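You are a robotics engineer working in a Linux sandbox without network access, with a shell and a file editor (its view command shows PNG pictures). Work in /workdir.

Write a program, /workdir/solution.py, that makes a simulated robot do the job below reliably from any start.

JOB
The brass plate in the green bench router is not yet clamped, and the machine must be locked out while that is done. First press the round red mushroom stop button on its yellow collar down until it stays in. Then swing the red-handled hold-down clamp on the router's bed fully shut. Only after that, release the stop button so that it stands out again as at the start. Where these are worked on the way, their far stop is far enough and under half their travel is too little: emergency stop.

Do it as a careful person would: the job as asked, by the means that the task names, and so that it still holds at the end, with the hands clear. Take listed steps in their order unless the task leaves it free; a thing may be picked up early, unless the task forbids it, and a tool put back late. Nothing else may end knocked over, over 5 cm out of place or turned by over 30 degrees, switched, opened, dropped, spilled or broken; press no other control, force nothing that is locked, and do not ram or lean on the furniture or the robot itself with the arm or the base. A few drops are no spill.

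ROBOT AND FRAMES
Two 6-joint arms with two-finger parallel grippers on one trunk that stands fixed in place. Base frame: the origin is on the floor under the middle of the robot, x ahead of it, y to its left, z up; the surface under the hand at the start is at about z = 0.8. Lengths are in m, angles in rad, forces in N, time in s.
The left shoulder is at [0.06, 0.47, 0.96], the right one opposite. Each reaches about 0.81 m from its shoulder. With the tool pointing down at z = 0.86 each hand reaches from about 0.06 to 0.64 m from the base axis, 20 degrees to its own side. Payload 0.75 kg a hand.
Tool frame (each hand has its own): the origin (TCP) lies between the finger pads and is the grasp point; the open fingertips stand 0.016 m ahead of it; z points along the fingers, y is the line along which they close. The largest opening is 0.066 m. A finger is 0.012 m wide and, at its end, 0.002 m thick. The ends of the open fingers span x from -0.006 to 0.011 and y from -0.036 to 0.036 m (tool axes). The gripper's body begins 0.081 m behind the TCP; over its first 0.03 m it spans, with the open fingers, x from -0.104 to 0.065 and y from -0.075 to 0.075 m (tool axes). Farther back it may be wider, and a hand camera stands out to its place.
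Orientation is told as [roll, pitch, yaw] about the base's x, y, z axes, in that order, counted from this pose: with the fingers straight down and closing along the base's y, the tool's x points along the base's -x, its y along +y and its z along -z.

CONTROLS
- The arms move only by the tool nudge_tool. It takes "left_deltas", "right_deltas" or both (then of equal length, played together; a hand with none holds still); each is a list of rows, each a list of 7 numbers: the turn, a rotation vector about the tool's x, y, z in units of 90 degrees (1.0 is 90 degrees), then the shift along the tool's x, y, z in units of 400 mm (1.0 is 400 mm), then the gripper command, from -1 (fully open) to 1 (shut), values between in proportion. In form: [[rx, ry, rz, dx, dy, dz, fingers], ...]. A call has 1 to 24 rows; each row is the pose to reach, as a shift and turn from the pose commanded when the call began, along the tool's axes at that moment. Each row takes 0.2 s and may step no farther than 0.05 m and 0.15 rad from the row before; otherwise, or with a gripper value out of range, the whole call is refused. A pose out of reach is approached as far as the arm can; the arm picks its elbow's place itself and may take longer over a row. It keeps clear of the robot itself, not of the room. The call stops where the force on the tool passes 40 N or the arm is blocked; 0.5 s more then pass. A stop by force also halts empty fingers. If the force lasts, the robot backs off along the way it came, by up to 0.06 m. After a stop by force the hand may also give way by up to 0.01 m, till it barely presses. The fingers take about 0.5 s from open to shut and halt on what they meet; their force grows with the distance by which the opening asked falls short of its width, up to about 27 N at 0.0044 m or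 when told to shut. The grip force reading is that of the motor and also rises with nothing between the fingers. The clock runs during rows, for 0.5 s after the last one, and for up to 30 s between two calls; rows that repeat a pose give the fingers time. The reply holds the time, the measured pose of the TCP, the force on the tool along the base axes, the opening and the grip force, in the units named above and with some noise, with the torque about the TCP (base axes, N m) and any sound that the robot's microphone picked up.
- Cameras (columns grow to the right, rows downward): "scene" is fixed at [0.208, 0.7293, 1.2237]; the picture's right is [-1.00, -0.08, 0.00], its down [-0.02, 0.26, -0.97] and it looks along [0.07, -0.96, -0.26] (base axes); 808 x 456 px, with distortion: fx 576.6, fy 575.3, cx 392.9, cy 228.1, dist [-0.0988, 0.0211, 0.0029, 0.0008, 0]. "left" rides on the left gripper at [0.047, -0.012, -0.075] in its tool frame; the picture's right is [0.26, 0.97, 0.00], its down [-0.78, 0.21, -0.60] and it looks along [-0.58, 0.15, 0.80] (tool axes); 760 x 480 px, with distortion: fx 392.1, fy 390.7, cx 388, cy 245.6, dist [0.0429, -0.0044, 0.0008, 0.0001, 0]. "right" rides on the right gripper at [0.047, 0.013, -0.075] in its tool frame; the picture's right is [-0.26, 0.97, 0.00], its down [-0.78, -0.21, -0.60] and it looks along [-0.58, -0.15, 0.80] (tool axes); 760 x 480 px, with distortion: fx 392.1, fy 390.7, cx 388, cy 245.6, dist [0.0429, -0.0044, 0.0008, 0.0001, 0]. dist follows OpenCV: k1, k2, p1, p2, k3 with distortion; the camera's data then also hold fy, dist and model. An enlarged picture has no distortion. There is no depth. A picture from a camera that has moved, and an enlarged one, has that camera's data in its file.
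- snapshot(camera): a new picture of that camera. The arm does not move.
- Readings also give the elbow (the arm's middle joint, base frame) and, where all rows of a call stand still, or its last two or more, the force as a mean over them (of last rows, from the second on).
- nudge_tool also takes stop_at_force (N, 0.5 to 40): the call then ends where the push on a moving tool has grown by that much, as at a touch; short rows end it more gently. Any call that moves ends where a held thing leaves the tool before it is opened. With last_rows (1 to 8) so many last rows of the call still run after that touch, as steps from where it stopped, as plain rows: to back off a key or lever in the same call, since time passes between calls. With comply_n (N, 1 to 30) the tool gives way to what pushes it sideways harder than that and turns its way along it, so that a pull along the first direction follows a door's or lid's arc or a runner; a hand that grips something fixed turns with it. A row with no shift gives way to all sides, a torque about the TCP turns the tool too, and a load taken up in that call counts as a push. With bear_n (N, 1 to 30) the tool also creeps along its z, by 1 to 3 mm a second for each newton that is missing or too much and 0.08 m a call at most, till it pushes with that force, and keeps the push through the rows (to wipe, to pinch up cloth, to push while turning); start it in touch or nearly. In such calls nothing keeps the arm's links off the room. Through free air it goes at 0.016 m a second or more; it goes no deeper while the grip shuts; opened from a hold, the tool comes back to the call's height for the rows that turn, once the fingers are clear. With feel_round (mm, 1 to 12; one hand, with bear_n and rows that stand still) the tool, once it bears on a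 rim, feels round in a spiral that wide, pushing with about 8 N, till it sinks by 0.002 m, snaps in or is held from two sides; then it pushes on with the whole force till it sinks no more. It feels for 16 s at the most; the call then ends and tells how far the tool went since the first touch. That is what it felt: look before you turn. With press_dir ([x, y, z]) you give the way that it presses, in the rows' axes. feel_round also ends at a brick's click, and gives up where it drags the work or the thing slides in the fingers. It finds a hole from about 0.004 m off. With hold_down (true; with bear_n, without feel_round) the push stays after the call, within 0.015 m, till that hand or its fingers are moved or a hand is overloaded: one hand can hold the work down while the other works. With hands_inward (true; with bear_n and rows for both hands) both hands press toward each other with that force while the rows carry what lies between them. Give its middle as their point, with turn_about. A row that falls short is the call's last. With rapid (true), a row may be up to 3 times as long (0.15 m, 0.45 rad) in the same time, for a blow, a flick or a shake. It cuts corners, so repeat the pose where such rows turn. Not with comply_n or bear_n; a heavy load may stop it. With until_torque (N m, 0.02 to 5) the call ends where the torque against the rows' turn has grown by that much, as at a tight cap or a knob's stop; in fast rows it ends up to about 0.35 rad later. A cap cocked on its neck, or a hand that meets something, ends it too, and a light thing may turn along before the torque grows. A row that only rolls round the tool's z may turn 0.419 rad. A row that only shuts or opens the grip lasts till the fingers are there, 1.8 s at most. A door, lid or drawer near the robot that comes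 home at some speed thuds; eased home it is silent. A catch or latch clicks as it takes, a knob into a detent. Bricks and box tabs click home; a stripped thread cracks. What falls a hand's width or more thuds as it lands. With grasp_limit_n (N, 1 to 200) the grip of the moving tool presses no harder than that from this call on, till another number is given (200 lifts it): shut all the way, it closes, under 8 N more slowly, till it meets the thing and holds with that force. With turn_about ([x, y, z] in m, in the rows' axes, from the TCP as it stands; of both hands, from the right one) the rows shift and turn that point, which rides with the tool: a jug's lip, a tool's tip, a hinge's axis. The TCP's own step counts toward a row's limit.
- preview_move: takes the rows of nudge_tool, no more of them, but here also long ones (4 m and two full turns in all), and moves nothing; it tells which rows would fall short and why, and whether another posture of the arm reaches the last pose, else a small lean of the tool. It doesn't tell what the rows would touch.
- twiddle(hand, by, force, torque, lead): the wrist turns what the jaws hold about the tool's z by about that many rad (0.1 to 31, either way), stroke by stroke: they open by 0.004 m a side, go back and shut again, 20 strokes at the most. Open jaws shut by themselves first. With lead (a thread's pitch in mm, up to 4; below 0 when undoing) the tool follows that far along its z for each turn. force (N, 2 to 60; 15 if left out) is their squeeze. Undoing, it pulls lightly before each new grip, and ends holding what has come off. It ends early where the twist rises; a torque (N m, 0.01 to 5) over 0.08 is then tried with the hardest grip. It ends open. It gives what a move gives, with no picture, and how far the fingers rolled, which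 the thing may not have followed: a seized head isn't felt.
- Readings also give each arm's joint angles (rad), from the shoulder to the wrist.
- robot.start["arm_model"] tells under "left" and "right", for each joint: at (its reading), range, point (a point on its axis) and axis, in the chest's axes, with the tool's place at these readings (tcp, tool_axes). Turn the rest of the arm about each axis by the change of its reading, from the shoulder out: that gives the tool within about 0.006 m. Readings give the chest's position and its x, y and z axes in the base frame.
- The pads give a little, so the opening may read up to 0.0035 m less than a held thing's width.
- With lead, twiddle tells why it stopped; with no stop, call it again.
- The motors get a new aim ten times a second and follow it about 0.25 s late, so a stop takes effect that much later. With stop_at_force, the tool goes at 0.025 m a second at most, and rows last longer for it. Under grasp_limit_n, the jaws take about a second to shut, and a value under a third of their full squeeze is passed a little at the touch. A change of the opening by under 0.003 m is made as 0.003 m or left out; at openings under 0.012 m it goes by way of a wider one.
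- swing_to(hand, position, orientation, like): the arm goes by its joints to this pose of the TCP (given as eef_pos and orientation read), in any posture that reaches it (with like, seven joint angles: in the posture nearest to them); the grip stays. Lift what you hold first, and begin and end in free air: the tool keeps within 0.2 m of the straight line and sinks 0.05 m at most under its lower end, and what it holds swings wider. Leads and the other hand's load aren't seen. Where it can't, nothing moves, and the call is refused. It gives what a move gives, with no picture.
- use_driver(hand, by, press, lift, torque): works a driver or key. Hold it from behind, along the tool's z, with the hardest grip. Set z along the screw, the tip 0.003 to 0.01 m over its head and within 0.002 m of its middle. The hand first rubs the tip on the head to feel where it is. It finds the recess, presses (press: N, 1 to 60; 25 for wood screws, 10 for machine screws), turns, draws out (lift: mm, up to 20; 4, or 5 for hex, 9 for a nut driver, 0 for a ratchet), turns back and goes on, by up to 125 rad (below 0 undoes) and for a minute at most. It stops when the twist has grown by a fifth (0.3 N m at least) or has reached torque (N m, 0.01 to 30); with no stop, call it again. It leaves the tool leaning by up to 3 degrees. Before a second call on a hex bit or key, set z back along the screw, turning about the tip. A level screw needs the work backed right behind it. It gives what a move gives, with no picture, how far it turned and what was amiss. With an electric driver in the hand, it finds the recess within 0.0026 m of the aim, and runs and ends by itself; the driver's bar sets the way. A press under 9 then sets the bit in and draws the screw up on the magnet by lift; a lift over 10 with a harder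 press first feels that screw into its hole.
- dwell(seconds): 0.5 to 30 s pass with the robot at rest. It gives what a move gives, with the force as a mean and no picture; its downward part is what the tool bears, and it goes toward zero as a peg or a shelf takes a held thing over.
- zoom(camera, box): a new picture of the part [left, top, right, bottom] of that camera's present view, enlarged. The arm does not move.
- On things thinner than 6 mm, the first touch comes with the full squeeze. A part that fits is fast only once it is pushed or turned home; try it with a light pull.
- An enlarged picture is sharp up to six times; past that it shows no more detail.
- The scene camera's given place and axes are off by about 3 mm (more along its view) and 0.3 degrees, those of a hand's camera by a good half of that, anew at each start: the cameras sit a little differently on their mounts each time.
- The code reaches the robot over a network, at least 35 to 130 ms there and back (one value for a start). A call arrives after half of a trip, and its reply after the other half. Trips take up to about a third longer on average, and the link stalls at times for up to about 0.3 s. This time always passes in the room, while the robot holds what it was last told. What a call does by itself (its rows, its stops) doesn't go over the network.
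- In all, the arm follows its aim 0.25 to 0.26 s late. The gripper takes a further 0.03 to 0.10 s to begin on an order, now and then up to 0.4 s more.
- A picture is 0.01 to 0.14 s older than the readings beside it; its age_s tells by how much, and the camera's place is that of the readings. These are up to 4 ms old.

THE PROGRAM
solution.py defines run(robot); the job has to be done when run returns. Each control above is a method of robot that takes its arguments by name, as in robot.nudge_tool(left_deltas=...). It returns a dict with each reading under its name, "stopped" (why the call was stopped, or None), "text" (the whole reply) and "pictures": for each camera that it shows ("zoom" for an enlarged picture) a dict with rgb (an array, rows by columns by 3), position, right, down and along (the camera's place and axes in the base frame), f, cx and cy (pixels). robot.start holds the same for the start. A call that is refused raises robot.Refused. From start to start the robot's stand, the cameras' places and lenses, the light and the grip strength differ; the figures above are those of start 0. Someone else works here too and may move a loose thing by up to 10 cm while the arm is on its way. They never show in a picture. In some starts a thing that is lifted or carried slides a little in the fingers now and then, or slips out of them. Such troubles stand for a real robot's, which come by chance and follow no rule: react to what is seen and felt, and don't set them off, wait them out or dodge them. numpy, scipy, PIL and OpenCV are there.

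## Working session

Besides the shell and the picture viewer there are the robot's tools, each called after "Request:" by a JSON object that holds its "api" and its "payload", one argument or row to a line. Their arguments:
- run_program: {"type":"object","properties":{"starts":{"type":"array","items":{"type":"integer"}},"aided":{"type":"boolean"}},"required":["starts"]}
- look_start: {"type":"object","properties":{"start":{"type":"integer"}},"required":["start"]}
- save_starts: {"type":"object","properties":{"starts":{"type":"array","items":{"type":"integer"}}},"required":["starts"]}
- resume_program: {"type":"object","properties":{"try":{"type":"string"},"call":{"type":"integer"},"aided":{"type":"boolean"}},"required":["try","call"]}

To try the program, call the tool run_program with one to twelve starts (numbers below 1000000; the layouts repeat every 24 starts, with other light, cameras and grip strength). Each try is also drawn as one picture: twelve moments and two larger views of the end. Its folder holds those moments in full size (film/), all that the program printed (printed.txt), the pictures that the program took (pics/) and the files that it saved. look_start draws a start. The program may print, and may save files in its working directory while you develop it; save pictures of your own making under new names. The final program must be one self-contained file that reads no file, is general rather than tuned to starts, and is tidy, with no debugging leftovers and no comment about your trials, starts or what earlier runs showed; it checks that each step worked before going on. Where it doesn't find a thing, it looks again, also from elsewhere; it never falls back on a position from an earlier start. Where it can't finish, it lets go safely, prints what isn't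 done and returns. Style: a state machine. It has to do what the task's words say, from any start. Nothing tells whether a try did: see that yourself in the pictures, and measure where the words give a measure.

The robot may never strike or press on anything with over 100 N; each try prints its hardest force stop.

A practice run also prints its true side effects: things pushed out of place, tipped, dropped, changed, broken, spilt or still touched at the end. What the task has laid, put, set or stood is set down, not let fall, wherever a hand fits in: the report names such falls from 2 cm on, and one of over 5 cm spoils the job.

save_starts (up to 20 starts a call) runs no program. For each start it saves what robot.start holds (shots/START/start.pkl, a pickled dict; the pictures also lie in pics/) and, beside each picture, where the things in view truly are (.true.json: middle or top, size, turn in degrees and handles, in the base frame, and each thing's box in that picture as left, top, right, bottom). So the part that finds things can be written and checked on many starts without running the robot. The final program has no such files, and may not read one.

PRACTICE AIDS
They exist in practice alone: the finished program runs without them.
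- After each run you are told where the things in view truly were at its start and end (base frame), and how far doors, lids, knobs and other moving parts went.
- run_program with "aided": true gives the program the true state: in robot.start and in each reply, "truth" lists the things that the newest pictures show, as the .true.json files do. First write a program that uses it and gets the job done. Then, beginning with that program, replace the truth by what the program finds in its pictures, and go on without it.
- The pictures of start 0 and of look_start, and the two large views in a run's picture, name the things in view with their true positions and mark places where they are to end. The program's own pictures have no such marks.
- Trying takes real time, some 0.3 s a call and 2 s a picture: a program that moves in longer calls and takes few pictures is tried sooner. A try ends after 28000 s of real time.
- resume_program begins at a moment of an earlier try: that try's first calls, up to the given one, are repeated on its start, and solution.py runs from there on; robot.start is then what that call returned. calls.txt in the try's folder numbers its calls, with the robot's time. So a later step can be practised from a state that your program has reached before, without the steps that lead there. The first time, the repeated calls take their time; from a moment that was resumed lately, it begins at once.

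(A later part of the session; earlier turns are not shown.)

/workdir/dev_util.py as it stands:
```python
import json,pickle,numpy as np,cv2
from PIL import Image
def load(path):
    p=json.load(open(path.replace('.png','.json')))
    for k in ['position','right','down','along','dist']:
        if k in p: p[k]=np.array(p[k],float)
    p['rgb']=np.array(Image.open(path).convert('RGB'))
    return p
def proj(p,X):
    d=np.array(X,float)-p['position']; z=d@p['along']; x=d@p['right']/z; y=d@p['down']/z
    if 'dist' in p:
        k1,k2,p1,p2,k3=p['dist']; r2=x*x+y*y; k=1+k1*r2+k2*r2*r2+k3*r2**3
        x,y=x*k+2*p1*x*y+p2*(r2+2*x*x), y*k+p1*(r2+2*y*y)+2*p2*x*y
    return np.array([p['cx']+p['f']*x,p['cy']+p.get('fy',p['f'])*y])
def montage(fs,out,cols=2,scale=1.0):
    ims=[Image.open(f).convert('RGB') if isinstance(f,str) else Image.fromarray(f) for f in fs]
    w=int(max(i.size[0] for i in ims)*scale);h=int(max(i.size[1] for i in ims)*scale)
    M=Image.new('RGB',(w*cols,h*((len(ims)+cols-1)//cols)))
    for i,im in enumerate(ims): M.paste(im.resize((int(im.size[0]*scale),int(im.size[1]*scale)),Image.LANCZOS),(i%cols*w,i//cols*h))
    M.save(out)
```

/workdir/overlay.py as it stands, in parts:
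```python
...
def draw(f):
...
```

```bash
cd /workdir && cat part_motion.py && cat part_dev.py && cat stats.py
```

```text
# ---------------------------------------------------------------- moving

class Hand:
    """One arm with its gripper and camera. It keeps track of the pose that it was told."""

    def __init__(self, robot, side):
        self.robot = robot
        self.side = side
        self.reading = robot.start
        self.home = self.position
        self.aim, self.aim_axes = self.position, self.axes
        self.opening = FULL_OPENING
        self.trim = np.zeros(3)

    @property
    def position(self):
        return np.array(self.reading[f"{self.side}_eef_pos"], float)

    @property
    def axes(self):
        return Rotation.from_euler("xyz", self.reading[f"{self.side}_orientation"]).as_matrix() @ FINGERS_DOWN

    @property
    def force(self):
        return np.array(self.reading[f"{self.side}_ft_force"], float)

    @property
    def width(self):
        return self.reading[f"{self.side}_grip_width"]

    @property
    def stopped(self):
        return bool(self.reading["stopped"])

    @property
    def heard_click(self):
        return any(line.startswith("heard") and "click" in line for line in self.reading["text"].splitlines())

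    def move(self, position, axes=None, stride=0.025, rest=0):
        """Go along a straight line, then stand for some rows. False if the move was stopped."""
        axes = self.aim_axes if axes is None else axes
        while True:
            shift = self.aim_axes.T @ (position - self.aim)
            turn = Rotation.from_matrix(self.aim_axes.T @ axes).as_rotvec()
            needed = max(1, int(np.ceil(max(np.linalg.norm(shift) / stride, np.linalg.norm(turn) / 0.12))))
            count = min(needed, 24 - rest)
            whole = np.append(turn / (np.pi / 2), shift / 0.4)
            fingers = 1.0 - 2.0 * self.opening / FULL_OPENING
            rows = [[*(whole * k / needed).tolist(), fingers] for k in range(1, count + 1)]
            self.reading = self.robot.nudge_tool(**{f"{self.side}_deltas": rows + rows[-1:] * rest})
            if self.stopped:
                self.aim, self.aim_axes, self.trim = self.position, self.axes, np.zeros(3)
                return False
            self.aim = self.aim + self.aim_axes @ shift * count / needed
            self.aim_axes = self.aim_axes @ Rotation.from_rotvec(turn * count / needed).as_matrix()
            if count == needed:
                return True

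    def travel(self, position, axes=None):
        """Go through free air and come to rest."""
        self.trim = np.zeros(3)
        if not self.move(position, axes, rest=2):
            raise StepFailed(f"the {self.side} arm met something on its way")

    def steer(self, position):
        """Take a short step, learning how far the soft arm lags and making up for it."""
        if not self.move(position + self.trim, stride=0.01):
            return False
        self.trim = np.clip(self.trim + 0.6 * (position - self.position), -0.012, 0.012)
        return True

    def set_fingers(self, opening):
        self.opening = opening
        self.move(self.aim, rest=3)

    def back_off(self, distance):
        """Draw the fingers straight back."""
        self.trim = np.zeros(3)
        self.move(self.position - distance * self.aim_axes[:, 2])

    def go_home(self):
        self.back_off(0.09)
        self.travel(self.home, FINGERS_DOWN)

    def look(self, part, plausible):
        """Find the part in a new picture and measure it in an enlarged one. Its pose, or None."""
        view = View(self.robot.snapshot(camera=self.side)["pictures"][self.side])
        rough = detect(view, part, plausible, 0.7)
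        if rough is None:
            return None
        pixels = view.pixels_of(part.points(rough.pose))
        size = np.array([view.width, view.height])
        half = size / 2 * np.clip(1.5 * (np.ptp(pixels, axis=0) / size).max(), 1 / 6, 0.9)
        centre = np.clip((pixels.min(axis=0) + pixels.max(axis=0)) / 2, half, size - half)
        box = [int(value) for value in np.append(centre - half, centre + half)]
        view = View(self.robot.zoom(camera=self.side, box=box)["pictures"]["zoom"])
        fine = detect(view, part, plausible, 0.75)
        return None if fine is None else fine.pose


class Fix:
    """A part's place, from sightings at several distances with the hand turned the same way.

    The hand truly leans some degrees from its reading, which throws a sighting off in
    proportion to its distance. The lean and the place are solved for together.
    """

    def __init__(self):
        self.matrix = [np.hstack([np.zeros((3, 3)), np.eye(3) / np.radians(4)])]
        self.values = [np.zeros(3)]
        self.place = self.lean = self.pose = None

    def add(self, pose, tool_position):
        offset = pose[:3] - tool_position
        weight = 1.0 / (0.0003 + 0.005 * np.linalg.norm(offset))
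        self.matrix.append(weight * np.hstack([np.eye(3), np.cross(np.eye(3), offset)]))
        self.values.append(weight * pose[:3])
        solution = np.linalg.lstsq(np.vstack(self.matrix), np.concatenate(self.values), rcond=None)[0]
        self.place, self.lean, self.pose = solution[:3], solution[3:], pose

    def true(self, vector):
        """A direction or offset as the hand reads it, put right."""
        return vector + np.cross(self.lean, vector)


def search(hand, part, plausible):
    """Look for the part from where the hand began, then from places around that."""
    outward = 1.0 if hand.side == "left" else -1.0
    shifts = ((0, 0), (-0.06, 0), (-0.06, 0.07), (0, 0.14), (-0.11, 0.14), (-0.11, 0), (-0.06, -0.04), (0.04, 0.04))
    for ahead, aside in shifts:
        if ahead or aside:
            hand.travel(hand.home + [ahead, aside * outward, 0.0])
        pose = hand.look(part, plausible)
        if pose is not None:
            return pose
    raise StepFailed(f"the {part.name} was not found")


def close_in(hand, part, place, axes):
    """Near the part along the fingers, measuring it on the way. The hand ends close before it."""
    if hand.opening < FULL_OPENING:
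        hand.set_fingers(FULL_OPENING)
    fix = Fix()
    for distance, room in ((0.13, 0.07), (0.085, 0.04), (0.045, 0.025)):
        for shift in ((0, 0), (0.015, 0), (0, 0.012), (0, -0.012), (-0.015, 0), (0.035, 0)):
            hand.travel(place + axes @ [shift[0] + 0.1 * distance, shift[1], -distance], axes)
            pose = hand.look(part, lambda seen: np.linalg.norm(seen - place) < room)
            if pose is not None:
                break
        else:
            raise StepFailed(f"the {part.name} was lost from view")
        fix.add(pose, hand.position)
        place = fix.place
    return fix


# ---------------------------------------------------------------- the job

class Job:
    """A state machine: each state does one step or checks it, and returns the next state."""

    TRIES = 4

    def __init__(self, robot):
        self.robot = robot
        self.left, self.right = Hand(robot, "left"), Hand(robot, "right")
        self.to_do = ["press the stop button in", "shut the clamp", "release the stop button"]
        self.tries = 0
        self.button = None        # the latest fix of the button
        self.button_out = None    # the height of its top when it stands out
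        self.handle = None        # the latest fix of the handle
        self.pivot = None         # the middle of the lever's axle
        self.swing = None         # the level direction in which the handle shuts
        self.push_axes = None     # the left hand's axes for pushing it

    def run(self):
        state = self.find_button
        try:
            while state:
                state = state()
        except (StepFailed, self.robot.Refused) as trouble:
            print(f"Stopped: {trouble}. Not done: {'; '.join(self.to_do) or 'clear the hands'}.")
            self.let_go()
        else:
            print("Done: the clamp was shut under lock-out, and the stop button is released.")

    def count_try(self):
        self.tries += 1
        if self.tries > self.TRIES:
            raise StepFailed(f"{self.TRIES} tries to {self.to_do[0]} came to nothing")

    def tick_off(self):
        self.to_do.pop(0)
        self.tries = 0

    def button_depth(self):
        """Measure the button anew: how far in it is."""
        self.button = close_in(self.right, Button, self.button.place, FINGERS_DOWN)
        return self.button_out - self.button.place[2]

    def over_button(self, height):
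        """Where the right hand has its fingertips that high over the button's top."""
        return self.button.place + height * UP + TIP_AHEAD * self.button.true(UP)

    def handle_lean(self):
        """The lever's lean from upright, toward shut, at the latest fix."""
        lever = self.handle.place - self.pivot
        return np.arctan2(lever @ self.swing, lever @ UP)

    def lever(self, lean):
        return LEVER_LENGTH * (np.sin(lean) * self.swing + np.cos(lean) * UP)

    def on_handle(self, lean):
        """Where the left hand has its fingertips on the bar at that lean.

        While the lever is upright they are kept a little low, so as not to ride over it.
        """
        bar = self.handle.place + self.lever(lean) - self.lever(self.handle_lean())
        low = np.interp(lean, [LEAN_OPEN, np.radians(25)], [0.003, 0.0])
        return bar - (TIP_AHEAD + BAR_RADIUS) * self.handle.true(self.push_axes[:, 2]) - low * UP

    # The states, in their order.

    def find_button(self):
        pose = search(self.right, Button, lambda seen: 0.78 < seen[2] < 0.98)
        self.button = close_in(self.right, Button, pose[:3], FINGERS_DOWN)
        self.button_out = self.button.place[2]
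        return self.press_button

    def press_button(self):
        self.count_try()
        hand = self.right
        hand.set_fingers(0.0)
        for height in (0.016, 0.011, 0.007, 0.004):
            hand.steer(self.over_button(height))
        idle, clicked = hand.force[2], False
        for height in np.arange(0.002, -0.026, -0.002):
            if not hand.move(self.over_button(height) + hand.trim):
                break
            clicked = clicked or hand.heard_click
            if hand.force[2] - idle > (10 if clicked else 22):
                break
        hand.back_off(0.05)
        return self.check_pressed

    def check_pressed(self):
        depth = self.button_depth()
        print(f"The stop button is {depth * 1000:.1f} mm in.")
        if depth < 0.65 * BUTTON_TRAVEL:
            return self.press_button
        self.tick_off()
        self.right.back_off(0.06)
        return self.find_handle

    def find_handle(self):
        button = self.button.place

        def plausible(seen):
            return -0.03 < seen[2] - button[2] < 0.09 and 0.15 < np.linalg.norm(seen - button) < 0.45

        def swing_of(axis, place):
            """The handle shuts across its bar, toward the plate, which is on the button's side."""
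            across = unit(np.cross(UP, axis))
            return across * np.sign(across @ (button - place))

        pose = search(self.left, Handle, plausible)
        swing = swing_of(Handle.axis(pose), pose[:3])
        away = np.cross(UP, swing) * np.sign(np.cross(UP, swing)[0])
        fingers = unit(np.sin(PUSH_TILT) * swing - np.cos(PUSH_TILT) * UP + 0.15 * away)
        camera_side = -np.cos(PUSH_TILT) * swing - np.sin(PUSH_TILT) * UP
        self.push_axes = np.column_stack([camera_side, np.cross(fingers, camera_side), fingers])
        self.handle = close_in(self.left, Handle, pose[:3], self.push_axes)
        self.swing = swing_of(self.handle.true(Handle.axis(self.handle.pose)), self.handle.place)
        self.pivot = self.handle.place - self.lever(LEAN_OPEN)
        return self.shut_clamp

    def shut_clamp(self):
        self.count_try()
        hand = self.left
        hand.set_fingers(0.0)
        first = min(self.handle_lean(), LEAN_SHUT) - np.radians(28)
        bite = LEAN_SHUT - np.radians(20)
        hand.steer(self.on_handle(first) - 0.008 * self.push_axes[:, 2])
        for lean in np.linspace(first, bite, 2 + int((bite - first) / np.radians(7))):
            if not hand.steer(self.on_handle(lean)):
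                break
        else:
            self.push_over_centre(bite)
        hand.back_off(0.05)
        return self.check_clamp

    def push_over_centre(self, lean):
        """Push on in small steps, till the lever has snapped over and sits on its stop."""
        hand = self.left
        way = unit(self.lever(LEAN_SHUT + np.pi / 2))
        idle, peak, snapped = hand.force @ way, 0.0, False
        for lean in np.arange(lean, LEAN_SHUT + np.radians(35), np.radians(2.5))[1:]:
            before = hand.position
            beyond = LEVER_LENGTH * max(lean - LEAN_SHUT, 0.0)
            if not hand.move(self.on_handle(min(lean, LEAN_SHUT)) + beyond * way + hand.trim):
                return
            load = idle - hand.force @ way
            snapped = snapped or (peak > 6 and load < peak and (hand.position - before) @ way > 0.002)
            peak = max(peak, load)
            if load > (8 if snapped else 22):
                return

    def check_clamp(self):
        self.handle = close_in(self.left, Handle, self.pivot + self.lever(LEAN_SHUT), self.push_axes)
        short = np.degrees(LEAN_SHUT - self.handle_lean())
        print(f"The clamp's handle is {short:.1f} degrees short of shut.")
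        if short > 6:
            return self.shut_clamp
        self.tick_off()
        return self.leave_clamp

    def leave_clamp(self):
        """The left hand is out of the machine before the lock-out ends."""
        self.left.go_home()
        self.button_depth()
        return self.release_button

    def release_button(self):
        self.count_try()
        hand = self.right
        hand.set_fingers(0.05)
        if self.reach_round_button():
            hand.set_fingers(0.0)
            if abs(hand.width - 2 * CAP_RADIUS) < 0.006:
                self.pull_button()
            hand.set_fingers(0.05)
        hand.back_off(0.06)
        return self.check_released

    def reach_round_button(self):
        """Lower the open fingers beside the cap. False if they come down on something."""
        hand = self.right
        hand.steer(self.over_button(0.014))
        idle = hand.force[2]
        return all(hand.steer(self.over_button(height)) and hand.force[2] - idle < 12
                   for height in (0.008, 0.003, -0.002, -0.006, -0.009))

    def pull_button(self):
        """Pull up in small steps, till the button has come out to its stop."""
        hand = self.right
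        start, clicked = hand.position[2], False
        for _ in range(16):
            if not hand.move(hand.aim + 0.002 * UP) or hand.width < 2 * CAP_RADIUS - 0.006:
                return
            clicked = clicked or hand.heard_click
            out = clicked and hand.position[2] - start > BUTTON_TRAVEL - 0.001
            if -hand.force[2] > (16 if out else 30):
                return

    def check_released(self):
        depth = self.button_depth()
        print(f"The stop button is {depth * 1000:.1f} mm in.")
        if depth > 0.3 * BUTTON_TRAVEL:
            return self.release_button
        self.tick_off()
        return self.clear_hands

    def clear_hands(self):
        self.right.go_home()
        return None

    def let_go(self):
        """Open a hand that may hold the button, and draw both hands back from the machine."""
        for hand in (self.right, self.left):
            try:
                hand.set_fingers(max(hand.opening, 0.05) if hand is self.right else hand.opening)
                if hand.position[2] < hand.home[2] - 0.08:
                    hand.back_off(0.08)
            except self.robot.Refused as refusal:
                print(f"The {hand.side} hand could not be drawn back: {refusal}")


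def run(robot):
    Job(robot).run()


# ---- development wrapper
import pickle
np.set_printoptions(precision=1,suppress=True,linewidth=220)
_LOG=open('log.txt','w')
def L(*a): print(*a,file=_LOG,flush=True)
_move=Hand.move
def _m(self,position,*a,**k):
    ok=_move(self,position,*a,**k); r=self.reading
    T={t['name']:t for t in r.get('truth',[])}
    extra=[l[:70] for l in r['text'].split('\n') if not l.startswith(('left','right','chest','time_s','stops so'))]
    import sys
    who=[f for f in (sys._getframe(i).f_code.co_name for i in (1,2))]
    L(f"{self.side[0]} {who[1][:12]}/{who[0][:12]} t={r['time_s']} p={self.position*1e3} lag={(self.aim-self.position)*1e3} F={self.force} |F|={np.linalg.norm(self.force):.0f} w={self.width} {extra or ''}",[T[k]['now'] for k in ['emergency stop','router hold-down'] if k in T])
    return ok
Hand.move=_m
_add=Fix.add
def _a(self,pose,tp):
    _add(self,pose,tp); L('FIX seen',pose[:3]*1e3,np.degrees(pose[3:]),'tool',tp*1e3,'place',self.place*1e3,'lean',np.degrees(self.lean))
Fix.add=_a
_detect=detect
def detect(view,part,pl,ls):
    r=_detect(view,part,pl,ls); L('  see',part.name,int(view.f),r and (r.support,r.pose[:3]*1e3)); return r
_print=print
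def print(*a,**k):
    _print(*a,**k)
    if 'file' not in k: L('>>>',*a)
import sys,glob,re,numpy as np
for d in sorted(sum([glob.glob(f'runs/{a}_start*') for a in sys.argv[1:]],[]),key=lambda d:(d[:8],int(d.split('start')[1]))):
    L=open(d+'/log.txt').read().splitlines()
    def F(tag): return [float(re.search(r'\|F\|=(\d+)',l).group(1)) for l in L if tag in l[:30] and '|F|' in l]
    sup=[float(m.group(1)) for l in L if (m:=re.search(r'see .* \d{3,4} \(([\d.]+),',l))]
    miss=[('B' if 'button' in l else 'H') for l in L if l.startswith('  see') and l.endswith('None')]
    res=[re.search(r'is (-?[\d.]+)',l).group(1) for l in L if l.startswith('>>> The')]
    po=F('push_over'); fr=F('l steer')
    w=[re.search(r'w=([\d.]+)',l).group(1) for l in L if 'pull_button' in l[:20]]
    print(d[5:],res,'miss',''.join(miss),'minsup',min(sup,default=0),'press',max(F('press_b'),default=0),'free',max(fr,default=0),'push',[int(x) for x in po[-7:]],len(po),'pull',max(F('pull_b'),default=0),w[:1],'trav',max(F('travel')),'clicks',sum('click' in l for l in L),L[-1][4:12])
```

```bash
cd /workdir && python3 stats.py 010; ls runs; cat runs/010_start5/log.txt | cut -c1-200
```

```text
010_start1 ['6.3', '1.5', '1.0'] miss  minsup 0.9 press 19.0 free 17.0 push [18, 18, 23, 25, 28, 26, 23] 11 pull 18.0 ['0.0275'] trav 25.0 clicks 2 Done: th
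010_start2 ['6.4', '-0.5', '0.3'] miss  minsup 0.93 press 19.0 free 15.0 push [15, 20, 24, 22, 27, 28, 23] 10 pull 23.0 ['0.0274'] trav 22.0 clicks 2 Done: th
010_start3 ['4.2', '2.8', '-1.8'] miss  minsup 0.82 press 21.0 free 17.0 push [22, 24, 23, 26, 24, 28, 22] 10 pull 21.0 ['0.0272'] trav 22.0 clicks 2 Done: th
010_start5 ['4.5', '-0.5', '-0.1'] miss  minsup 0.91 press 18.0 free 16.0 push [20, 22, 20, 22, 26, 24, 21] 13 pull 19.0 ['0.0273'] trav 23.0 clicks 2 Done: th
010_start6 ['6.0', '0.3', '0.1'] miss  minsup 0.9 press 19.0 free 16.0 push [22, 21, 25, 23, 26, 28, 23] 14 pull 18.0 ['0.0272'] trav 27.0 clicks 2 Done: th
010_start7 ['5.8', '-0.8', '-0.0'] miss  minsup 0.92 press 20.0 free 17.0 push [19, 23, 27, 25, 28, 26, 27] 11 pull 23.0 ['0.0274'] trav 22.0 clicks 2 Done: th
010_start8 ['4.4', '-1.1', '-1.4'] miss  minsup 0.83 press 19.0 free 16.0 push [23, 23, 24, 25, 27, 22, 26] 10 pull 19.0 ['0.0273'] trav 22.0 clicks 2 Done: th
010_start10 ['6.0', '0.3', '0.3'] miss B minsup 0.92 press 22.0 free 19.0 push [23, 25, 25, 29, 27, 20, 29] 14 pull 23.0 ['0.0272'] trav 30.0 clicks 2 Done: th
003_start2
003_start4
004_start2
005_start4
006_start4
007_start4
008_start4
009_start0
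009_start4
010_start1
010_start10
010_start2
010_start3
010_start5
010_start6
010_start7
010_start8
  see stop button 392 (1.0, array([ 289.9, -177.2,  884.9]))
  see stop button 2362 (0.99, array([ 291.5, -178.5,  878.8]))
r travel/_m t=2.8 p=[ 278.  -177.  1004.4] lag=[ 0.5 -1.5  4.4] F=[ 8.5 13.   3.9] |F|=16 w=0.0659  []
  see stop button 392 (1.0, array([ 291.2, -176.1,  876.3]))
  see stop button 2183 (1.0, array([ 290.9, -176. ,  878.3]))
FIX seen [ 290.9 -176.   878.3] [] tool [ 278.  -177.  1004.4] place [ 290.9 -176.   878.3] lean [-0. -0.  0.]
r travel/_m t=4.7 p=[ 282.6 -175.2  968.7] lag=[-0.2 -0.8 -5.4] F=[0.4 1.8 6.3] |F|=7 w=0.0659  []
  see stop button 392 (1.0, array([ 291.7, -175.4,  876.4]))
  see stop button 1880 (1.0, array([ 291.4, -175.3,  877.8]))
FIX seen [ 291.4 -175.3  877.8] [] tool [ 282.6 -175.2  968.7] place [ 292.3 -173.8  878.1] lean [ 0.9 -0.6  0.1]
r travel/_m t=6.6 p=[ 287.9 -171.2  929.4] lag=[-0.1 -2.6 -6.3] F=[2.2 2.8 7.1] |F|=8 w=0.0659  []
  see stop button 392 (1.0, array([ 291.9, -174.9,  877.1]))
  see stop button 1546 (0.93, array([ 291.8, -174.7,  878. ]))
FIX seen [ 291.8 -174.7  878. ] [] tool [ 287.9 -171.2  929.4] place [ 292.3 -173.9  878.1] lean [ 0.9 -0.6  0.1]
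r set_fingers/_m t=8.9 p=[ 288.4 -171.8  928.7] lag=[-0.6 -2.  -5.6] F=[1.4 2.1 5.5] |F|=6 w=0.0  []
r steer/_m t=9.9 p=[ 292.1 -171.1  916.3] lag=[ 0.  -3.1 -6.2] F=[0.3 3.5 6.3] |F|=7 w=0.0  []
r steer/_m t=10.8 p=[ 292.6 -172.6  907.6] lag=[-0.4 -3.4 -6.3] F=[1.7 2.8 6. ] |F|=7 w=0.0  []
r steer/_m t=11.6 p=[ 292.4 -173.9  902. ] lag=[-0.5 -3.1 -6.2] F=[1.9 2.8 6.2] |F|=7 w=0.0  []
r steer/_m t=12.4 p=[ 292.1 -174.3  898.2] lag=[-0.4 -2.8 -5.9] F=[1.8 3.2 6.4] |F|=7 w=0.0  []
r press_button/_m t=13.3 p=[ 292.3 -174.2  897.2] lag=[-0.5 -2.9 -7. ] F=[-0.4  0.1  8.3] |F|=8 w=0.0  []
r press_button/_m t=14.1 p=[ 292.5 -174.   896.9] lag=[-0.7 -3.1 -8.7] F=[ 0.2  1.5 11.6] |F|=12 w=0.0  []
r press_button/_m t=14.9 p=[ 292.5 -174.1  893.5] lag=[-0.7 -3.  -7.3] F=[2.2 3.1 6.4] |F|=7 w=0.0 ['heard: click'] []
r press_button/_m t=15.8 p=[ 292.6 -173.9  891.4] lag=[-0.8 -3.2 -7.2] F=[2.2 3.3 9.4] |F|=10 w=0.0  []
r press_button/_m t=16.6 p=[ 292.7 -173.8  891.4] lag=[-0.9 -3.3 -9.2] F=[ 3.   4.6 16.7] |F|=18 w=0.0  []
r back_off/_m t=17.9 p=[ 291.7 -176.1  932. ] lag=[1.  2.3 9.4] F=[-0.1 -1.7 -9. ] |F|=9 w=0.0  []
r set_fingers/_m t=20.5 p=[ 291.1 -175.5  932.5] lag=[1.6 1.7 8.9] F=[-2.7 -2.2 -1.9] |F|=4 w=0.0659  []
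r travel/_m t=22.2 p=[ 279.2 -174.7  999. ] lag=[0.1 0.8 9.1] F=[ 0.4 -1.6 -8.9] |F|=9 w=0.0659  []
  see stop button 392 (1.0, array([ 291.4, -176. ,  870.1]))
  see stop button 2184 (1.0, array([ 290.7, -175.7,  873.2]))
FIX seen [ 290.7 -175.7  873.2] [] tool [ 279.2 -174.7  999. ] place [ 290.7 -175.7  873.2] lean [-0. -0.  0.]
r travel/_m t=24.2 p=[ 281.8 -173.9  964.1] lag=[ 0.4 -1.8 -5.9] F=[1.8 2.5 6.5] |F|=7 w=0.0659  []
  see stop button 392 (1.0, array([ 291.6, -175.4,  870.6]))
  see stop button 1892 (0.91, array([ 291.2, -175.3,  872.2]))
FIX seen [ 291.2 -175.3  872.2] [] tool [ 281.8 -173.9  964.1] place [ 292.2 -174.6  872.7] lean [ 0.5 -0.7  0. ]
r travel/_m t=26.1 p=[ 287.2 -172.4  923.5] lag=[ 0.5 -2.2 -5.8] F=[0.8 3.1 7.9] |F|=9 w=0.0659  []
  see stop button 392 (1.0, array([ 291.7, -174.8,  871.9]))
  see stop button 1556 (0.92, array([ 290.8, -174.5,  874.4]))
FIX seen [ 290.8 -174.5  874.4] [] tool [ 287.2 -172.4  923.5] place [ 291.  -173.6  873.6] lean [ 1.  -0.1  0.2]
>>> The stop button is 4.5 mm in.
r back_off/_m t=27.8 p=[ 286.3 -173.5  973.2] lag=[ 0.9  1.1 10.3] F=[ 1.4 -0.7 -9.3] |F|=9 w=0.0659  []
  see clamp handle 392 (1.0, array([405.2, 110.9, 903.5]))
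  see clamp handle 2343 (1.0, array([422.5, 112.5, 877.7]))
l travel/_m t=32.1 p=[400.3 202.5 974.5] lag=[-1.3  1.7 -6.7] F=[ 0.6 -1.9  3.9] |F|=4 w=0.0659  []
  see clamp handle 392 (0.97, array([420.2,  96.8, 912.3]))
  see clamp handle 2321 (1.0, array([421.2,  92.1, 910. ]))
FIX seen [421.2  92.1 910. ] [12.6  0.2] tool [400.3 202.5 974.5] place [421.2  92.1 910. ] lean [ 0. -0.  0.]
l travel/_m t=34.3 p=[403.7 153.8 971.4] lag=[ 2.2 -1.8 -2.5] F=[-9.9  7.7 -1.4] |F|=13 w=0.0659  []
  see clamp handle 392 (0.99, array([419.4,  91.9, 905. ]))
  see clamp handle 1856 (1.0, array([418.9,  94.1, 906.2]))
FIX seen [418.9  94.1 906.2] [9.9 0.1] tool [403.7 153.8 971.4] place [416.5  97.  902.3] lean [ 3.8  0.4 -2.1]
l travel/_m t=36.3 p=[406.  130.2 936.3] lag=[ 2.4 -1.5 -2.8] F=[-9.3  8.2  2. ] |F|=13 w=0.0659  []
  see clamp handle 392 (0.99, array([421.4,  96.4, 905.7]))
  see clamp handle 1486 (1.0, array([421.8,  96.5, 905.7]))
FIX seen [421.8  96.5 905.7] [ 3.2 -4.2] tool [406.  130.2 936.3] place [423.3  97.7 904.3] lean [ 3.8 -4.6 -1.3]
l set_fingers/_m t=38.7 p=[406.9 129.2 936.9] lag=[ 1.5 -0.5 -3.4] F=[-10.3   6.5   0. ] |F|=12 w=0.0  []
l steer/_m t=39.8 p=[413.5 129.1 921.6] lag=[ 3.2 -0.5 -3.1] F=[-10.2   5.6   1. ] |F|=12 w=0.0  []
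l steer/_m t=40.8 p=[418.2 125.4 913. ] lag=[ 1.9 -2.2 -2.4] F=[-9.9  8.4  2.5] |F|=13 w=0.0  []
l steer/_m t=41.6 p=[418.7 120.6 915.1] lag=[ 1.4 -1.3 -3.1] F=[-9.9  9.2  1. ] |F|=14 w=0.0  []
l steer/_m t=42.5 p=[418.2 117.4 915.9] lag=[ 1.8 -1.2 -2.9] F=[-9.9  9.2  1.5] |F|=14 w=0.0  []
l steer/_m t=43.3 p=[418.8 114.4 917.4] lag=[ 1.4 -1.2 -3.3] F=[-10.2   8.2   1.2] |F|=13 w=0.0  []
l steer/_m t=44.1 p=[418.8 111.6 917.9] lag=[ 1.3 -1.8 -3.4] F=[-11.5  10.4   1.7] |F|=16 w=0.0  []
l steer/_m t=45.0 p=[419.2 108.8 918.4] lag=[ 0.9 -2.7 -3.3] F=[-10.5  10.1   1.3] |F|=15 w=0.0  []
l steer/_m t=45.8 p=[419.2 104.  918.9] lag=[ 0.8 -1.9 -3.1] F=[-10.    9.3   2.5] |F|=14 w=0.0  []
l steer/_m t=46.7 p=[418.4 100.5 919.6] lag=[ 1.5 -1.7 -3.6] F=[-9.8  8.9  1.3] |F|=13 w=0.0  []
l steer/_m t=47.5 p=[419.3  97.2 919.4] lag=[ 1.1 -1.5 -3.7] F=[-10.2   9.3   1.1] |F|=14 w=0.0  []
l steer/_m t=48.3 p=[419.4  94.6 919.1] lag=[ 1.  -1.9 -4.1] F=[-10.2   8.3   3.1] |F|=14 w=0.0  []
l steer/_m t=49.2 p=[419.3  91.5 918.1] lag=[ 1.1 -2.  -4.7] F=[-10.    9.    2.2] |F|=14 w=0.0  []
l steer/_m t=50.0 p=[419.3  88.  914.9] lag=[ 1.2 -1.5 -3.8] F=[-9.3  7.3  3.1] |F|=12 w=0.0  []
l push_over_ce/_m t=50.9 p=[419.3  87.5 914.7] lag=[ 1.4 -1.8 -4.1] F=[-10.3   9.7   1.8] |F|=14 w=0.0  []
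l push_over_ce/_m t=51.7 p=[419.6  85.8 913.8] lag=[ 1.1 -1.1 -4. ] F=[-9.   9.8  2.6] |F|=14 w=0.0  []
l push_over_ce/_m t=52.5 p=[419.7  85.4 913.2] lag=[ 1.1 -1.7 -4.3] F=[-11.    9.4   3.4] |F|=15 w=0.0  []
l push_over_ce/_m t=53.4 p=[419.6  84.3 912.5] lag=[ 1.2 -1.6 -4.5] F=[-9.7 10.1  4.2] |F|=15 w=0.0  []
l push_over_ce/_m t=54.2 p=[420.4  83.9 912.6] lag=[ 0.4 -2.1 -5.6] F=[-11.   11.4   4.3] |F|=16 w=0.0  []
l push_over_ce/_m t=55.0 p=[420.8  83.6 912.6] lag=[ 0.1 -2.7 -6.6] F=[-8.9 10.7  5.6] |F|=15 w=0.0  []
l push_over_ce/_m t=55.9 p=[421.1  83.  912.3] lag=[-0.2 -2.9 -7.3] F=[-11.9  14.7   6.6] |F|=20 w=0.0  []
l push_over_ce/_m t=56.7 p=[421.6  82.6 912.2] lag=[-0.7 -3.2 -8.3] F=[-13.   15.6   8.4] |F|=22 w=0.0  []
l push_over_ce/_m t=57.5 p=[422.3  82.4 912. ] lag=[-1.4 -3.8 -9.2] F=[-10.8  14.4   9.6] |F|=20 w=0.0  []
l push_over_ce/_m t=58.4 p=[422.6  82.1 911.9] lag=[ -1.6  -4.2 -10.1] F=[-11.9  16.    9.8] |F|=22 w=0.0  []
l push_over_ce/_m t=59.2 p=[422.9  81.8 911.9] lag=[ -1.9  -4.7 -11.2] F=[-13.7  18.3  11.7] |F|=26 w=0.0  []
l push_over_ce/_m t=60.0 p=[423.   80.7 911. ] lag=[ -2.   -4.3 -11.4] F=[-13.4  16.6  10.8] |F|=24 w=0.0  []
l push_over_ce/_m t=60.9 p=[422.7  79.  908.2] lag=[-1.6 -3.4 -9.7] F=[-10.8  15.9   8.7] |F|=21 w=0.0  []
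l back_off/_m t=62.1 p=[414.2 107.6 935.4] lag=[-0.3  2.8 10.7] F=[12.3 -9.7 -4. ] |F|=16 w=0.0  []
l set_fingers/_m t=64.0 p=[413.7 109.5 935.6] lag=[ 0.2  0.9 10.5] F=[10.  -7.1 -4.3] |F|=13 w=0.0659  []
l travel/_m t=65.6 p=[402.9 158.4 973.8] lag=[-1.9  2.   7.8] F=[11.3 -7.8 -3.1] |F|=14 w=0.0659  []
  see clamp handle 392 (0.97, array([418.8,  65.1, 894.6]))
  see clamp handle 2223 (0.95, array([418.9,  65.1, 894.4]))
FIX seen [418.9  65.1 894.4] [10.5  0.4] tool [402.9 158.4 973.8] place [418.9  65.1 894.4] lean [-0. -0.  0.]
l travel/_m t=67.6 p=[401.4 127.9 955.5] lag=[ 2.1 -2.9 -2.2] F=[-9.4  8.   0.6] |F|=12 w=0.0659  []
  see clamp handle 392 (0.96, array([419.5,  66.8, 892.7]))
  see clamp handle 1856 (0.97, array([419.5,  66.3, 892.3]))
FIX seen [419.5  66.3 892.3] [10.4  0.3] tool [401.4 127.9 955.5] place [420.7  69.9 889.2] lean [ 3.2 -0.5  0.6]
l travel/_m t=69.6 p=[411.2 103.4 923.2] lag=[ 1.3 -1.8 -2.8] F=[-9.5  8.3  1.6] |F|=13 w=0.0659  []
  see clamp handle 392 (0.97, array([422.3,  67.3, 892. ]))
  see clamp handle 1493 (0.95, array([422. ,  67.4, 892.1]))
FIX seen [422.   67.4 892.1] [ 9.3 -1.4] tool [411.2 103.4 923.2] place [424.   68.8 891.1] lean [ 2.4 -3.4  0.4]
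>>> The clamp's handle is -0.5 degrees short of shut.
l back_off/_m t=71.6 p=[397.1 156.9 983.8] lag=[-1.8  3.   7.6] F=[12.  -8.2 -1.9] |F|=15 w=0.0659  []
l travel/_m t=75.5 p=[ 268.6  112.4 1102.9] lag=[-0.2 -2.7 -2.3] F=[ -8.   14.1 -10.3] |F|=19 w=0.0659  []
r travel/_m t=76.7 p=[ 277.8 -174.5  994.4] lag=[0.2 0.9 9.2] F=[-0.1 -2.4 -9.4] |F|=10 w=0.0659  []
  see stop button 392 (1.0, array([ 291.4, -175.9,  870.6]))
  see stop button 2156 (0.99, array([ 291.1, -175.7,  872.5]))
FIX seen [ 291.1 -175.7  872.5] [] tool [ 277.8 -174.5  994.4] place [ 291.1 -175.7  872.5] lean [-0. -0. -0.]
r travel/_m t=78.5 p=[ 282.3 -174.2  963.8] lag=[ 0.3 -1.5 -6.3] F=[0.9 2.7 7.3] |F|=8 w=0.0659  []
  see stop button 392 (1.0, array([ 291.5, -175.3,  871.1]))
  see stop button 1892 (0.96, array([ 291.3, -175.1,  872.4]))
FIX seen [ 291.3 -175.1  872.4] [] tool [ 282.3 -174.2  963.8] place [ 291.6 -173.6  872.4] lean [ 0.9 -0.2  0.1]
r travel/_m t=80.5 p=[ 287.5 -171.   923.6] lag=[-0.4 -2.6 -6.2] F=[1.3 2.9 7. ] |F|=8 w=0.0659  []
  see stop button 392 (1.0, array([ 291.9, -174.9,  871.6]))
  see stop button 1557 (0.91, array([ 290.9, -174.6,  874.2]))
FIX seen [ 290.9 -174.6  874.2] [] tool [ 287.5 -171.   923.6] place [ 291.1 -173.7  873.3] lean [0.9 0.  0.2]
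r set_fingers/_m t=82.5 p=[ 287.4 -171.7  922.7] lag=[-0.3 -1.9 -5.3] F=[-0.4  0.7  4.9] |F|=5 w=0.0498  []
r steer/_m t=83.6 p=[ 291.8 -171.   909.1] lag=[-0.7 -3.  -5.8] F=[1.4 2.9 7.4] |F|=8 w=0.0498  []
r steer/_m t=84.4 p=[ 291.7 -173.   900.4] lag=[-1.1 -2.8 -6.6] F=[1.6 2.7 6.6] |F|=7 w=0.0498  []
r steer/_m t=85.2 p=[ 291.5 -173.3  893.2] lag=[-1.2 -3.1 -6.2] F=[1.1 3.3 6.9] |F|=8 w=0.0498  []
r steer/_m t=86.1 p=[ 291.3 -173.8  887.9] lag=[-1.3 -3.  -6.5] F=[1.6 3.2 7.3] |F|=8 w=0.0498  []
r steer/_m t=86.9 p=[ 291.5 -174.2  883.3] lag=[-1.6 -2.7 -6.2] F=[1.7 4.  6. ] |F|=7 w=0.0498  []
r steer/_m t=87.8 p=[ 291.4 -173.9  880.4] lag=[-1.8 -2.9 -6.3] F=[2.8 1.9 6.7] |F|=8 w=0.0498  []
r set_fingers/_m t=89.4 p=[ 291.5 -173.1  880.1] lag=[-1.9 -3.7 -6. ] F=[-0.4 -0.5  6.1] |F|=6 w=0.0273  []
r pull_button/_m t=90.2 p=[ 291.5 -173.1  880.1] lag=[-1.9 -3.7 -4. ] F=[-1.6 -1.8 -0.4] |F|=2 w=0.0273  []
r pull_button/_m t=91.1 p=[ 291.4 -173.2  880.2] lag=[-1.8 -3.6 -2.1] F=[-1.4 -3.3 -3.3] |F|=5 w=0.0273  []
r pull_button/_m t=91.9 p=[ 291.4 -173.2  880.4] lag=[-1.8 -3.6 -0.3] F=[-1.5 -2.8 -8.3] |F|=9 w=0.0273  []
r pull_button/_m t=92.7 p=[ 291.4 -173.4  880.5] lag=[-1.8 -3.4  1.6] F=[-1.4 -1.7 -8.9] |F|=9 w=0.0272  []
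r pull_button/_m t=93.6 p=[ 291.4 -173.3  881.6] lag=[-1.8 -3.5  2.5] F=[ 1.3  0.7 -8.6] |F|=9 w=0.0272  []
r pull_button/_m t=94.4 p=[ 291.4 -173.3  882.8] lag=[-1.8 -3.5  3.3] F=[ 2.7  2.1 -8.8] |F|=9 w=0.0272  []
r pull_button/_m t=95.2 p=[ 291.6 -173.3  883.9] lag=[-2.  -3.5  4.2] F=[ 3.7  3.8 -7.1] |F|=9 w=0.0272  []
r pull_button/_m t=96.1 p=[ 291.4 -173.5  886. ] lag=[-1.8 -3.3  4.1] F=[ 4.4  7.3 -7.5] |F|=11 w=0.0272 ['heard: click'] []
r pull_button/_m t=96.9 p=[ 291.3 -173.6  886.1] lag=[-1.7 -3.2  6. ] F=[  3.8   6.7 -17.2] |F|=19 w=0.0272  []
r set_fingers/_m t=99.4 p=[ 291.2 -173.3  886. ] lag=[-1.6 -3.5  6.1] F=[1.  2.  1.3] |F|=3 w=0.0503  []
r back_off/_m t=100.6 p=[ 289.3 -174.9  936.4] lag=[1.9 1.6 9.6] F=[ 0.6 -1.4 -8.9] |F|=9 w=0.0503  []
r set_fingers/_m t=102.7 p=[ 289.2 -174.8  936.9] lag=[2.  1.5 9.1] F=[0.4 0.9 1.5] |F|=2 w=0.0659  []
r travel/_m t=104.3 p=[ 278.3 -174.9  994.2] lag=[-0.2  1.2  9.1] F=[ 0.  -0.3 -9.2] |F|=9 w=0.0659  []
  see stop button 392 (1.0, array([ 291.4, -176. ,  876.3]))
  see stop button 2120 (1.0, array([ 291. , -175.8,  878.4]))
FIX seen [ 291.  -175.8  878.4] [] tool [ 278.3 -174.9  994.2] place [ 291.  -175.8  878.4] lean [-0. -0.  0.]
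r travel/_m t=106.2 p=[ 282.6 -174.9  968.3] lag=[-0.1 -0.9 -4.9] F=[1.3 3.8 6.9] |F|=8 w=0.0659  []
  see stop button 392 (1.0, array([ 291.8, -175.6,  876.3]))
  see stop button 1879 (1.0, array([ 291.6, -175.4,  877.7]))
FIX seen [ 291.6 -175.4  877.7] [] tool [ 282.6 -174.9  968.3] place [ 292.6 -174.4  878.1] lean [ 0.6 -0.8  0.1]
r travel/_m t=108.1 p=[ 288.5 -172.3  929.4] lag=[-0.4 -2.1 -6.3] F=[1.5 2.7 6.3] |F|=7 w=0.0659  []
  see stop button 392 (1.0, array([ 291.7, -174.8,  877.4]))
  see stop button 1534 (0.96, array([ 291.6, -174.8,  878.2]))
FIX seen [ 291.6 -174.8  878.2] [] tool [ 288.5 -172.3  929.4] place [ 292.1 -174.1  878.1] lean [ 0.8 -0.4  0.2]
>>> The stop button is -0.1 mm in.
r back_off/_m t=110.0 p=[ 288.7 -173.3 1009.2] lag=[-0.2  1.  10.2] F=[ 0.2  0.1 -8.4] |F|=8 w=0.0659  []
r travel/_m t=112.1 p=[ 262.9 -123.  1130.3] lag=[ 1.1  3.  -2.5] F=[ -8.6 -15.8 -13.8] |F|=23 w=0.0659  []
>>> Done: the clamp was shut under lock-out, and the stop button is released.
```

```bash
cd /workdir && cat overlay.py; ls runs/010_start5/pics | tr '\n' ' '; grep -h "FIX" runs/010_start3/log.txt runs/010_start8/log.txt | cut -c1-150
```

```text
import sys,glob
from part_vision import *
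from dev_util import *
def draw(f):
    p=load(f);v=View(p);im=p['rgb'].copy()
    for part in (Button,Handle):
        s=detect(v,part,lambda x:0.8<x[2]<0.97,0.6)
        if s:
            q=cv2.convexHull(v.pixels_of(part.points(s.pose)).astype(np.float32))
            cv2.polylines(im,[np.round(q*16).astype(np.int32)],True,(0,255,255),1,cv2.LINE_AA,4)
            cv2.putText(im,f'{f[-13:]} {part.name} {s.support}',(5,20),0,0.7,(255,255,0),2)
    return im
if __name__=='__main__':
    fs=sorted(glob.glob(sys.argv[1]+'/pics/*zoom.png'))
    montage([draw(fs[int(i)]) for i in sys.argv[2:]],'/tmp/ov.png',3,0.66)
000_left.json 000_left.png 000_right.json 000_right.png 000_scene.json 000_scene.png 001_right.json 001_right.png 002_zoom.json 002_zoom.png 004_right.json 004_right.png 005_zoom.json 005_zoom.png 007_right.json 007_right.png 008_zoom.json 008_zoom.png 011_right.json 011_right.png 012_zoom.json 012_zoom.png 029_right.json 029_right.png 030_zoom.json 030_zoom.png 032_right.json 032_right.png 033_zoom.json 033_zoom.png 035_right.json 035_right.png 036_zoom.json 036_zoom.png 039_left.json 039_left.png 040_zoom.json 040_zoom.png 042_left.json 042_left.png 043_zoom.json 043_zoom.png 046_left.json 046_left.png 047_zoom.json 047_zoom.png 049_left.json 049_left.png 050_zoom.json 050_zoom.png 087_left.json 087_left.png 088_zoom.json 088_zoom.png 090_left.json 090_left.png 091_zoom.json 091_zoom.png 093_left.json 093_left.png 094_zoom.json 094_zoom.png 100_right.json 100_right.png 101_zoom.json 101_zoom.png 103_right.json 103_right.png 104_zoom.json 104_zoom.png 106_right.json 106_right.png 107_zoom.json 107_zoom.png 133_right.json 133_right.png 134_zoom.json 134_zoom.png 137_right.json 137_right.png 138_zoom.json 138_zoom.png 140_right.json 140_right.png 141_zoom.json 141_zoom.png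 FIX seen [ 284.6 -117.7  873.2] [] tool [ 263.9 -115.1  998.3] place [ 284.6 -117.7  873.2] lean [-0.  0. -0.]
FIX seen [ 286.4 -117.8  873.5] [] tool [ 272.5 -117.1  965. ] place [ 290.  -118.2  874.1] lean [-0.3 -2.3  0.1]
FIX seen [ 286.7 -118.5  877.3] [] tool [ 284.2 -117.8  926.6] place [ 288.8 -119.   875.8] lean [-0.7 -2.  -0.1]
FIX seen [ 283.5 -116.7  871.8] [] tool [ 277.9 -120.   994.3] place [ 283.5 -116.7  871.8] lean [ 0.  0. -0.]
FIX seen [ 284.8 -117.5  871.3] [] tool [ 277.  -116.8  963.4] place [ 287.8 -119.4  871.7] lean [-1.2 -1.9 -0.2]
FIX seen [ 286.5 -118.4  871.2] [] tool [ 282.5 -115.8  924.4] place [ 288.7 -119.7  871.6] lean [-1.4 -2.4 -0.2]
FIX seen [410.8 147.3 892.2] [-4.2  1.2] tool [416.1 241.3 996.8] place [410.8 147.3 892.2] lean [-0.  0.  0.]
FIX seen [411.4 140.8 894.1] [-4.9  1.4] tool [402.1 208.3 957.3] place [414.1 134.9 901.8] lean [-6.2  0.   2.2]
FIX seen [413.1 139.8 896.5] [-4.4  1.9] tool [405. 168. 934.] place [414.  137.4 898.8] lean [-4.3  1.1  3.3]
FIX seen [410.4 115.5 881.4] [-3.9  1.9] tool [397.7 201.3 967.7] place [410.4 115.5 881.4] lean [ 0. -0.  0.]
FIX seen [411.  113.5 883.1] [-4.5  1.8] tool [398.9 176.9 947.2] place [412.2 109.8 887.2] lean [-3.6 -0.6  0.5]
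FIX seen [412.  111.9 884.5] [-3.9  2.3] tool [403.9 143.4 921. ] place [412.9 110.1 886.6] lean [-3.3 -0.7  0.9]
FIX seen [ 283.4 -116.9  871.8] [] tool [ 276.6 -121.1  991.2] place [ 283.4 -116.9  871.8] lean [-0. -0. -0.]
FIX seen [ 284.8 -117.5  871. ] [] tool [ 275.7 -116.   964.2] place [ 288.  -119.4  871.6] lean [-1.2 -2.1 -0.4]
FIX seen [ 286.8 -118.3  871.4] [] tool [ 283.7 -117.6  923.6] place [ 289.1 -119.4  871.6] lean [-1.2 -2.7 -0.2]
FIX seen [ 283.8 -116.9  877.7] [] tool [ 279.2 -120.   990.2] place [ 283.8 -116.9  877.7] lean [ 0. -0. -0.]
FIX seen [ 284.9 -117.6  877.3] [] tool [ 277.3 -116.3  967.5] place [ 287.6 -119.5  877.7] lean [-1.2 -1.9 -0.2]
FIX seen [ 286.5 -118.2  877.4] [] tool [ 282.7 -117.9  930.8] place [ 288.9 -119.3  877.6] lean [-1.1 -2.5  0. ]
FIX seen [ 290.  -177.4  876.4] [] tool [ 273.5 -178.3 1005.3] place [ 290.  -177.4  876.4] lean [ 0.  0. -0.]
FIX seen [ 289.6 -176.2  876.9] [] tool [ 283.3 -176.7  968.1] place [ 289.3 -174.1  876.7] lean [1.4 0.2 0.4]
FIX seen [ 289.8 -175.6  876.8] [] tool [ 286.9 -173.5  928.7] place [ 289.9 -174.6  876.7] lean [ 1.1 -0.1  0.4]
FIX seen [ 289.1 -177.2  871.1] [] tool [ 276.7 -174.6  999.3] place [ 289.1 -177.2  871.1] lean [-0.  0. -0.]
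FIX seen [ 289.5 -176.3  870.8] [] tool [ 281.1 -175.4  962.1] place [ 290.3 -174.6  871. ] lean [ 1.1 -0.5  0.1]
FIX seen [ 288.6 -175.3  873.7] [] tool [ 286.3 -172.7  923.2] place [ 288.7 -174.2  872.3] lean [1.3 0.2 0.4]
FIX seen [411.8  87.8 900.7] [-0.9 -1.1] tool [418.1 204.5 973.3] place [411.8  87.8 900.7] lean [-0.  0.  0.]
FIX seen [414.6  87.8 899.1] [-2.9 -2.2] tool [395.2 149.7 961.6] place [417.8  89.5 898.2] lean [ 1.2 -1.   2.2]
FIX seen [416.9  87.4 900.1] [-2.6 -1.9] tool [407.4 124.5 931.1] place [419.7  87.7 900.7] lean [-0.3 -3.1  1.8]
FIX seen [412.6  60.  885.1] [0.8 0.1] tool [402.2 149.3 970.2] place [412.6  60.  885.1] lean [-0.  0.  0.]
FIX seen [414.6  58.5 885.4] [ 0.2 -0.3] tool [398.3 122.4 947.6] place [418.9  57.6 887.8] lean [-1.6 -1.7  2.3]
FIX seen [416.9  58.3 886.7] [ 0.  -0.5] tool [409.3  91.4 921.9] place [419.5  57.6 887.9] lean [-1.7 -1.9  2.5]
FIX seen [ 289.5 -176.9  871.3] [] tool [ 276.6 -176.   992.5] place [ 289.5 -176.9  871.3] lean [ 0.  0. -0.]
FIX seen [ 289.7 -176.5  870.8] [] tool [ 281.2 -175.8  962. ] place [ 289.8 -175.7  871. ] lean [ 0.5 -0.1  0.1]
FIX seen [ 288.5 -175.2  873.5] [] tool [ 285.5 -174.4  922.2] place [ 288.2 -174.1  872.2] lean [1.4 0.6 0.2]
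FIX seen [ 290.  -177.   876.4] [] tool [ 275.5 -176.5  993.9] place [ 290.  -177.   876.4] lean [-0.  0.  0.]
FIX seen [ 289.6 -176.3  876.8] [] tool [ 282.2 -176.   968.6] place [ 289.  -174.5  876.6] lean [1.1 0.4 0.3]
FIX seen [ 288.6 -175.2  879.8] [] tool [ 285.4 -172.1  927.9] place [ 288.2 -173.8  878.2] lean [1.5 0.7 0.3]
```

```bash
cd /workdir && cat > /tmp/o2.py <<'E'
import sys;sys.path.insert(0,'/workdir')
from overlay import *
fs=[]
for d,ii in (('runs/010_start5',(3,5,6)),('runs/010_start8',(2,4,5)),('runs/010_start3',(1,2,5))):
    z=sorted(glob.glob(d+'/pics/*zoom.png'))
    fs+= [z[i] for i in ii]
montage([draw(f) for f in fs],'/tmp/ov.png',3,0.66)
E
python3 /tmp/o2.py; cat dev_util.py
```

```text
import json,pickle,numpy as np,cv2
from PIL import Image
def load(path):
    p=json.load(open(path.replace('.png','.json')))
    for k in ['position','right','down','along','dist']:
        if k in p: p[k]=np.array(p[k],float)
    p['rgb']=np.array(Image.open(path).convert('RGB'))
    return p
def proj(p,X):
    d=np.array(X,float)-p['position']; z=d@p['along']; x=d@p['right']/z; y=d@p['down']/z
    if 'dist' in p:
        k1,k2,p1,p2,k3=p['dist']; r2=x*x+y*y; k=1+k1*r2+k2*r2*r2+k3*r2**3
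        x,y=x*k+2*p1*x*y+p2*(r2+2*x*x), y*k+p1*(r2+2*y*y)+2*p2*x*y
    return np.array([p['cx']+p['f']*x,p['cy']+p.get('fy',p['f'])*y])
def montage(fs,out,cols=2,scale=1.0):
    ims=[Image.open(f).convert('RGB') if isinstance(f,str) else Image.fromarray(f) for f in fs]
    w=int(max(i.size[0] for i in ims)*scale);h=int(max(i.size[1] for i in ims)*scale)
    M=Image.new('RGB',(w*cols,h*((len(ims)+cols-1)//cols)))
    for i,im in enumerate(ims): M.paste(im.resize((int(im.size[0]*scale),int(im.size[1]*scale)),Image.LANCZOS),(i%cols*w,i//cols*h))
    M.save(out)
```

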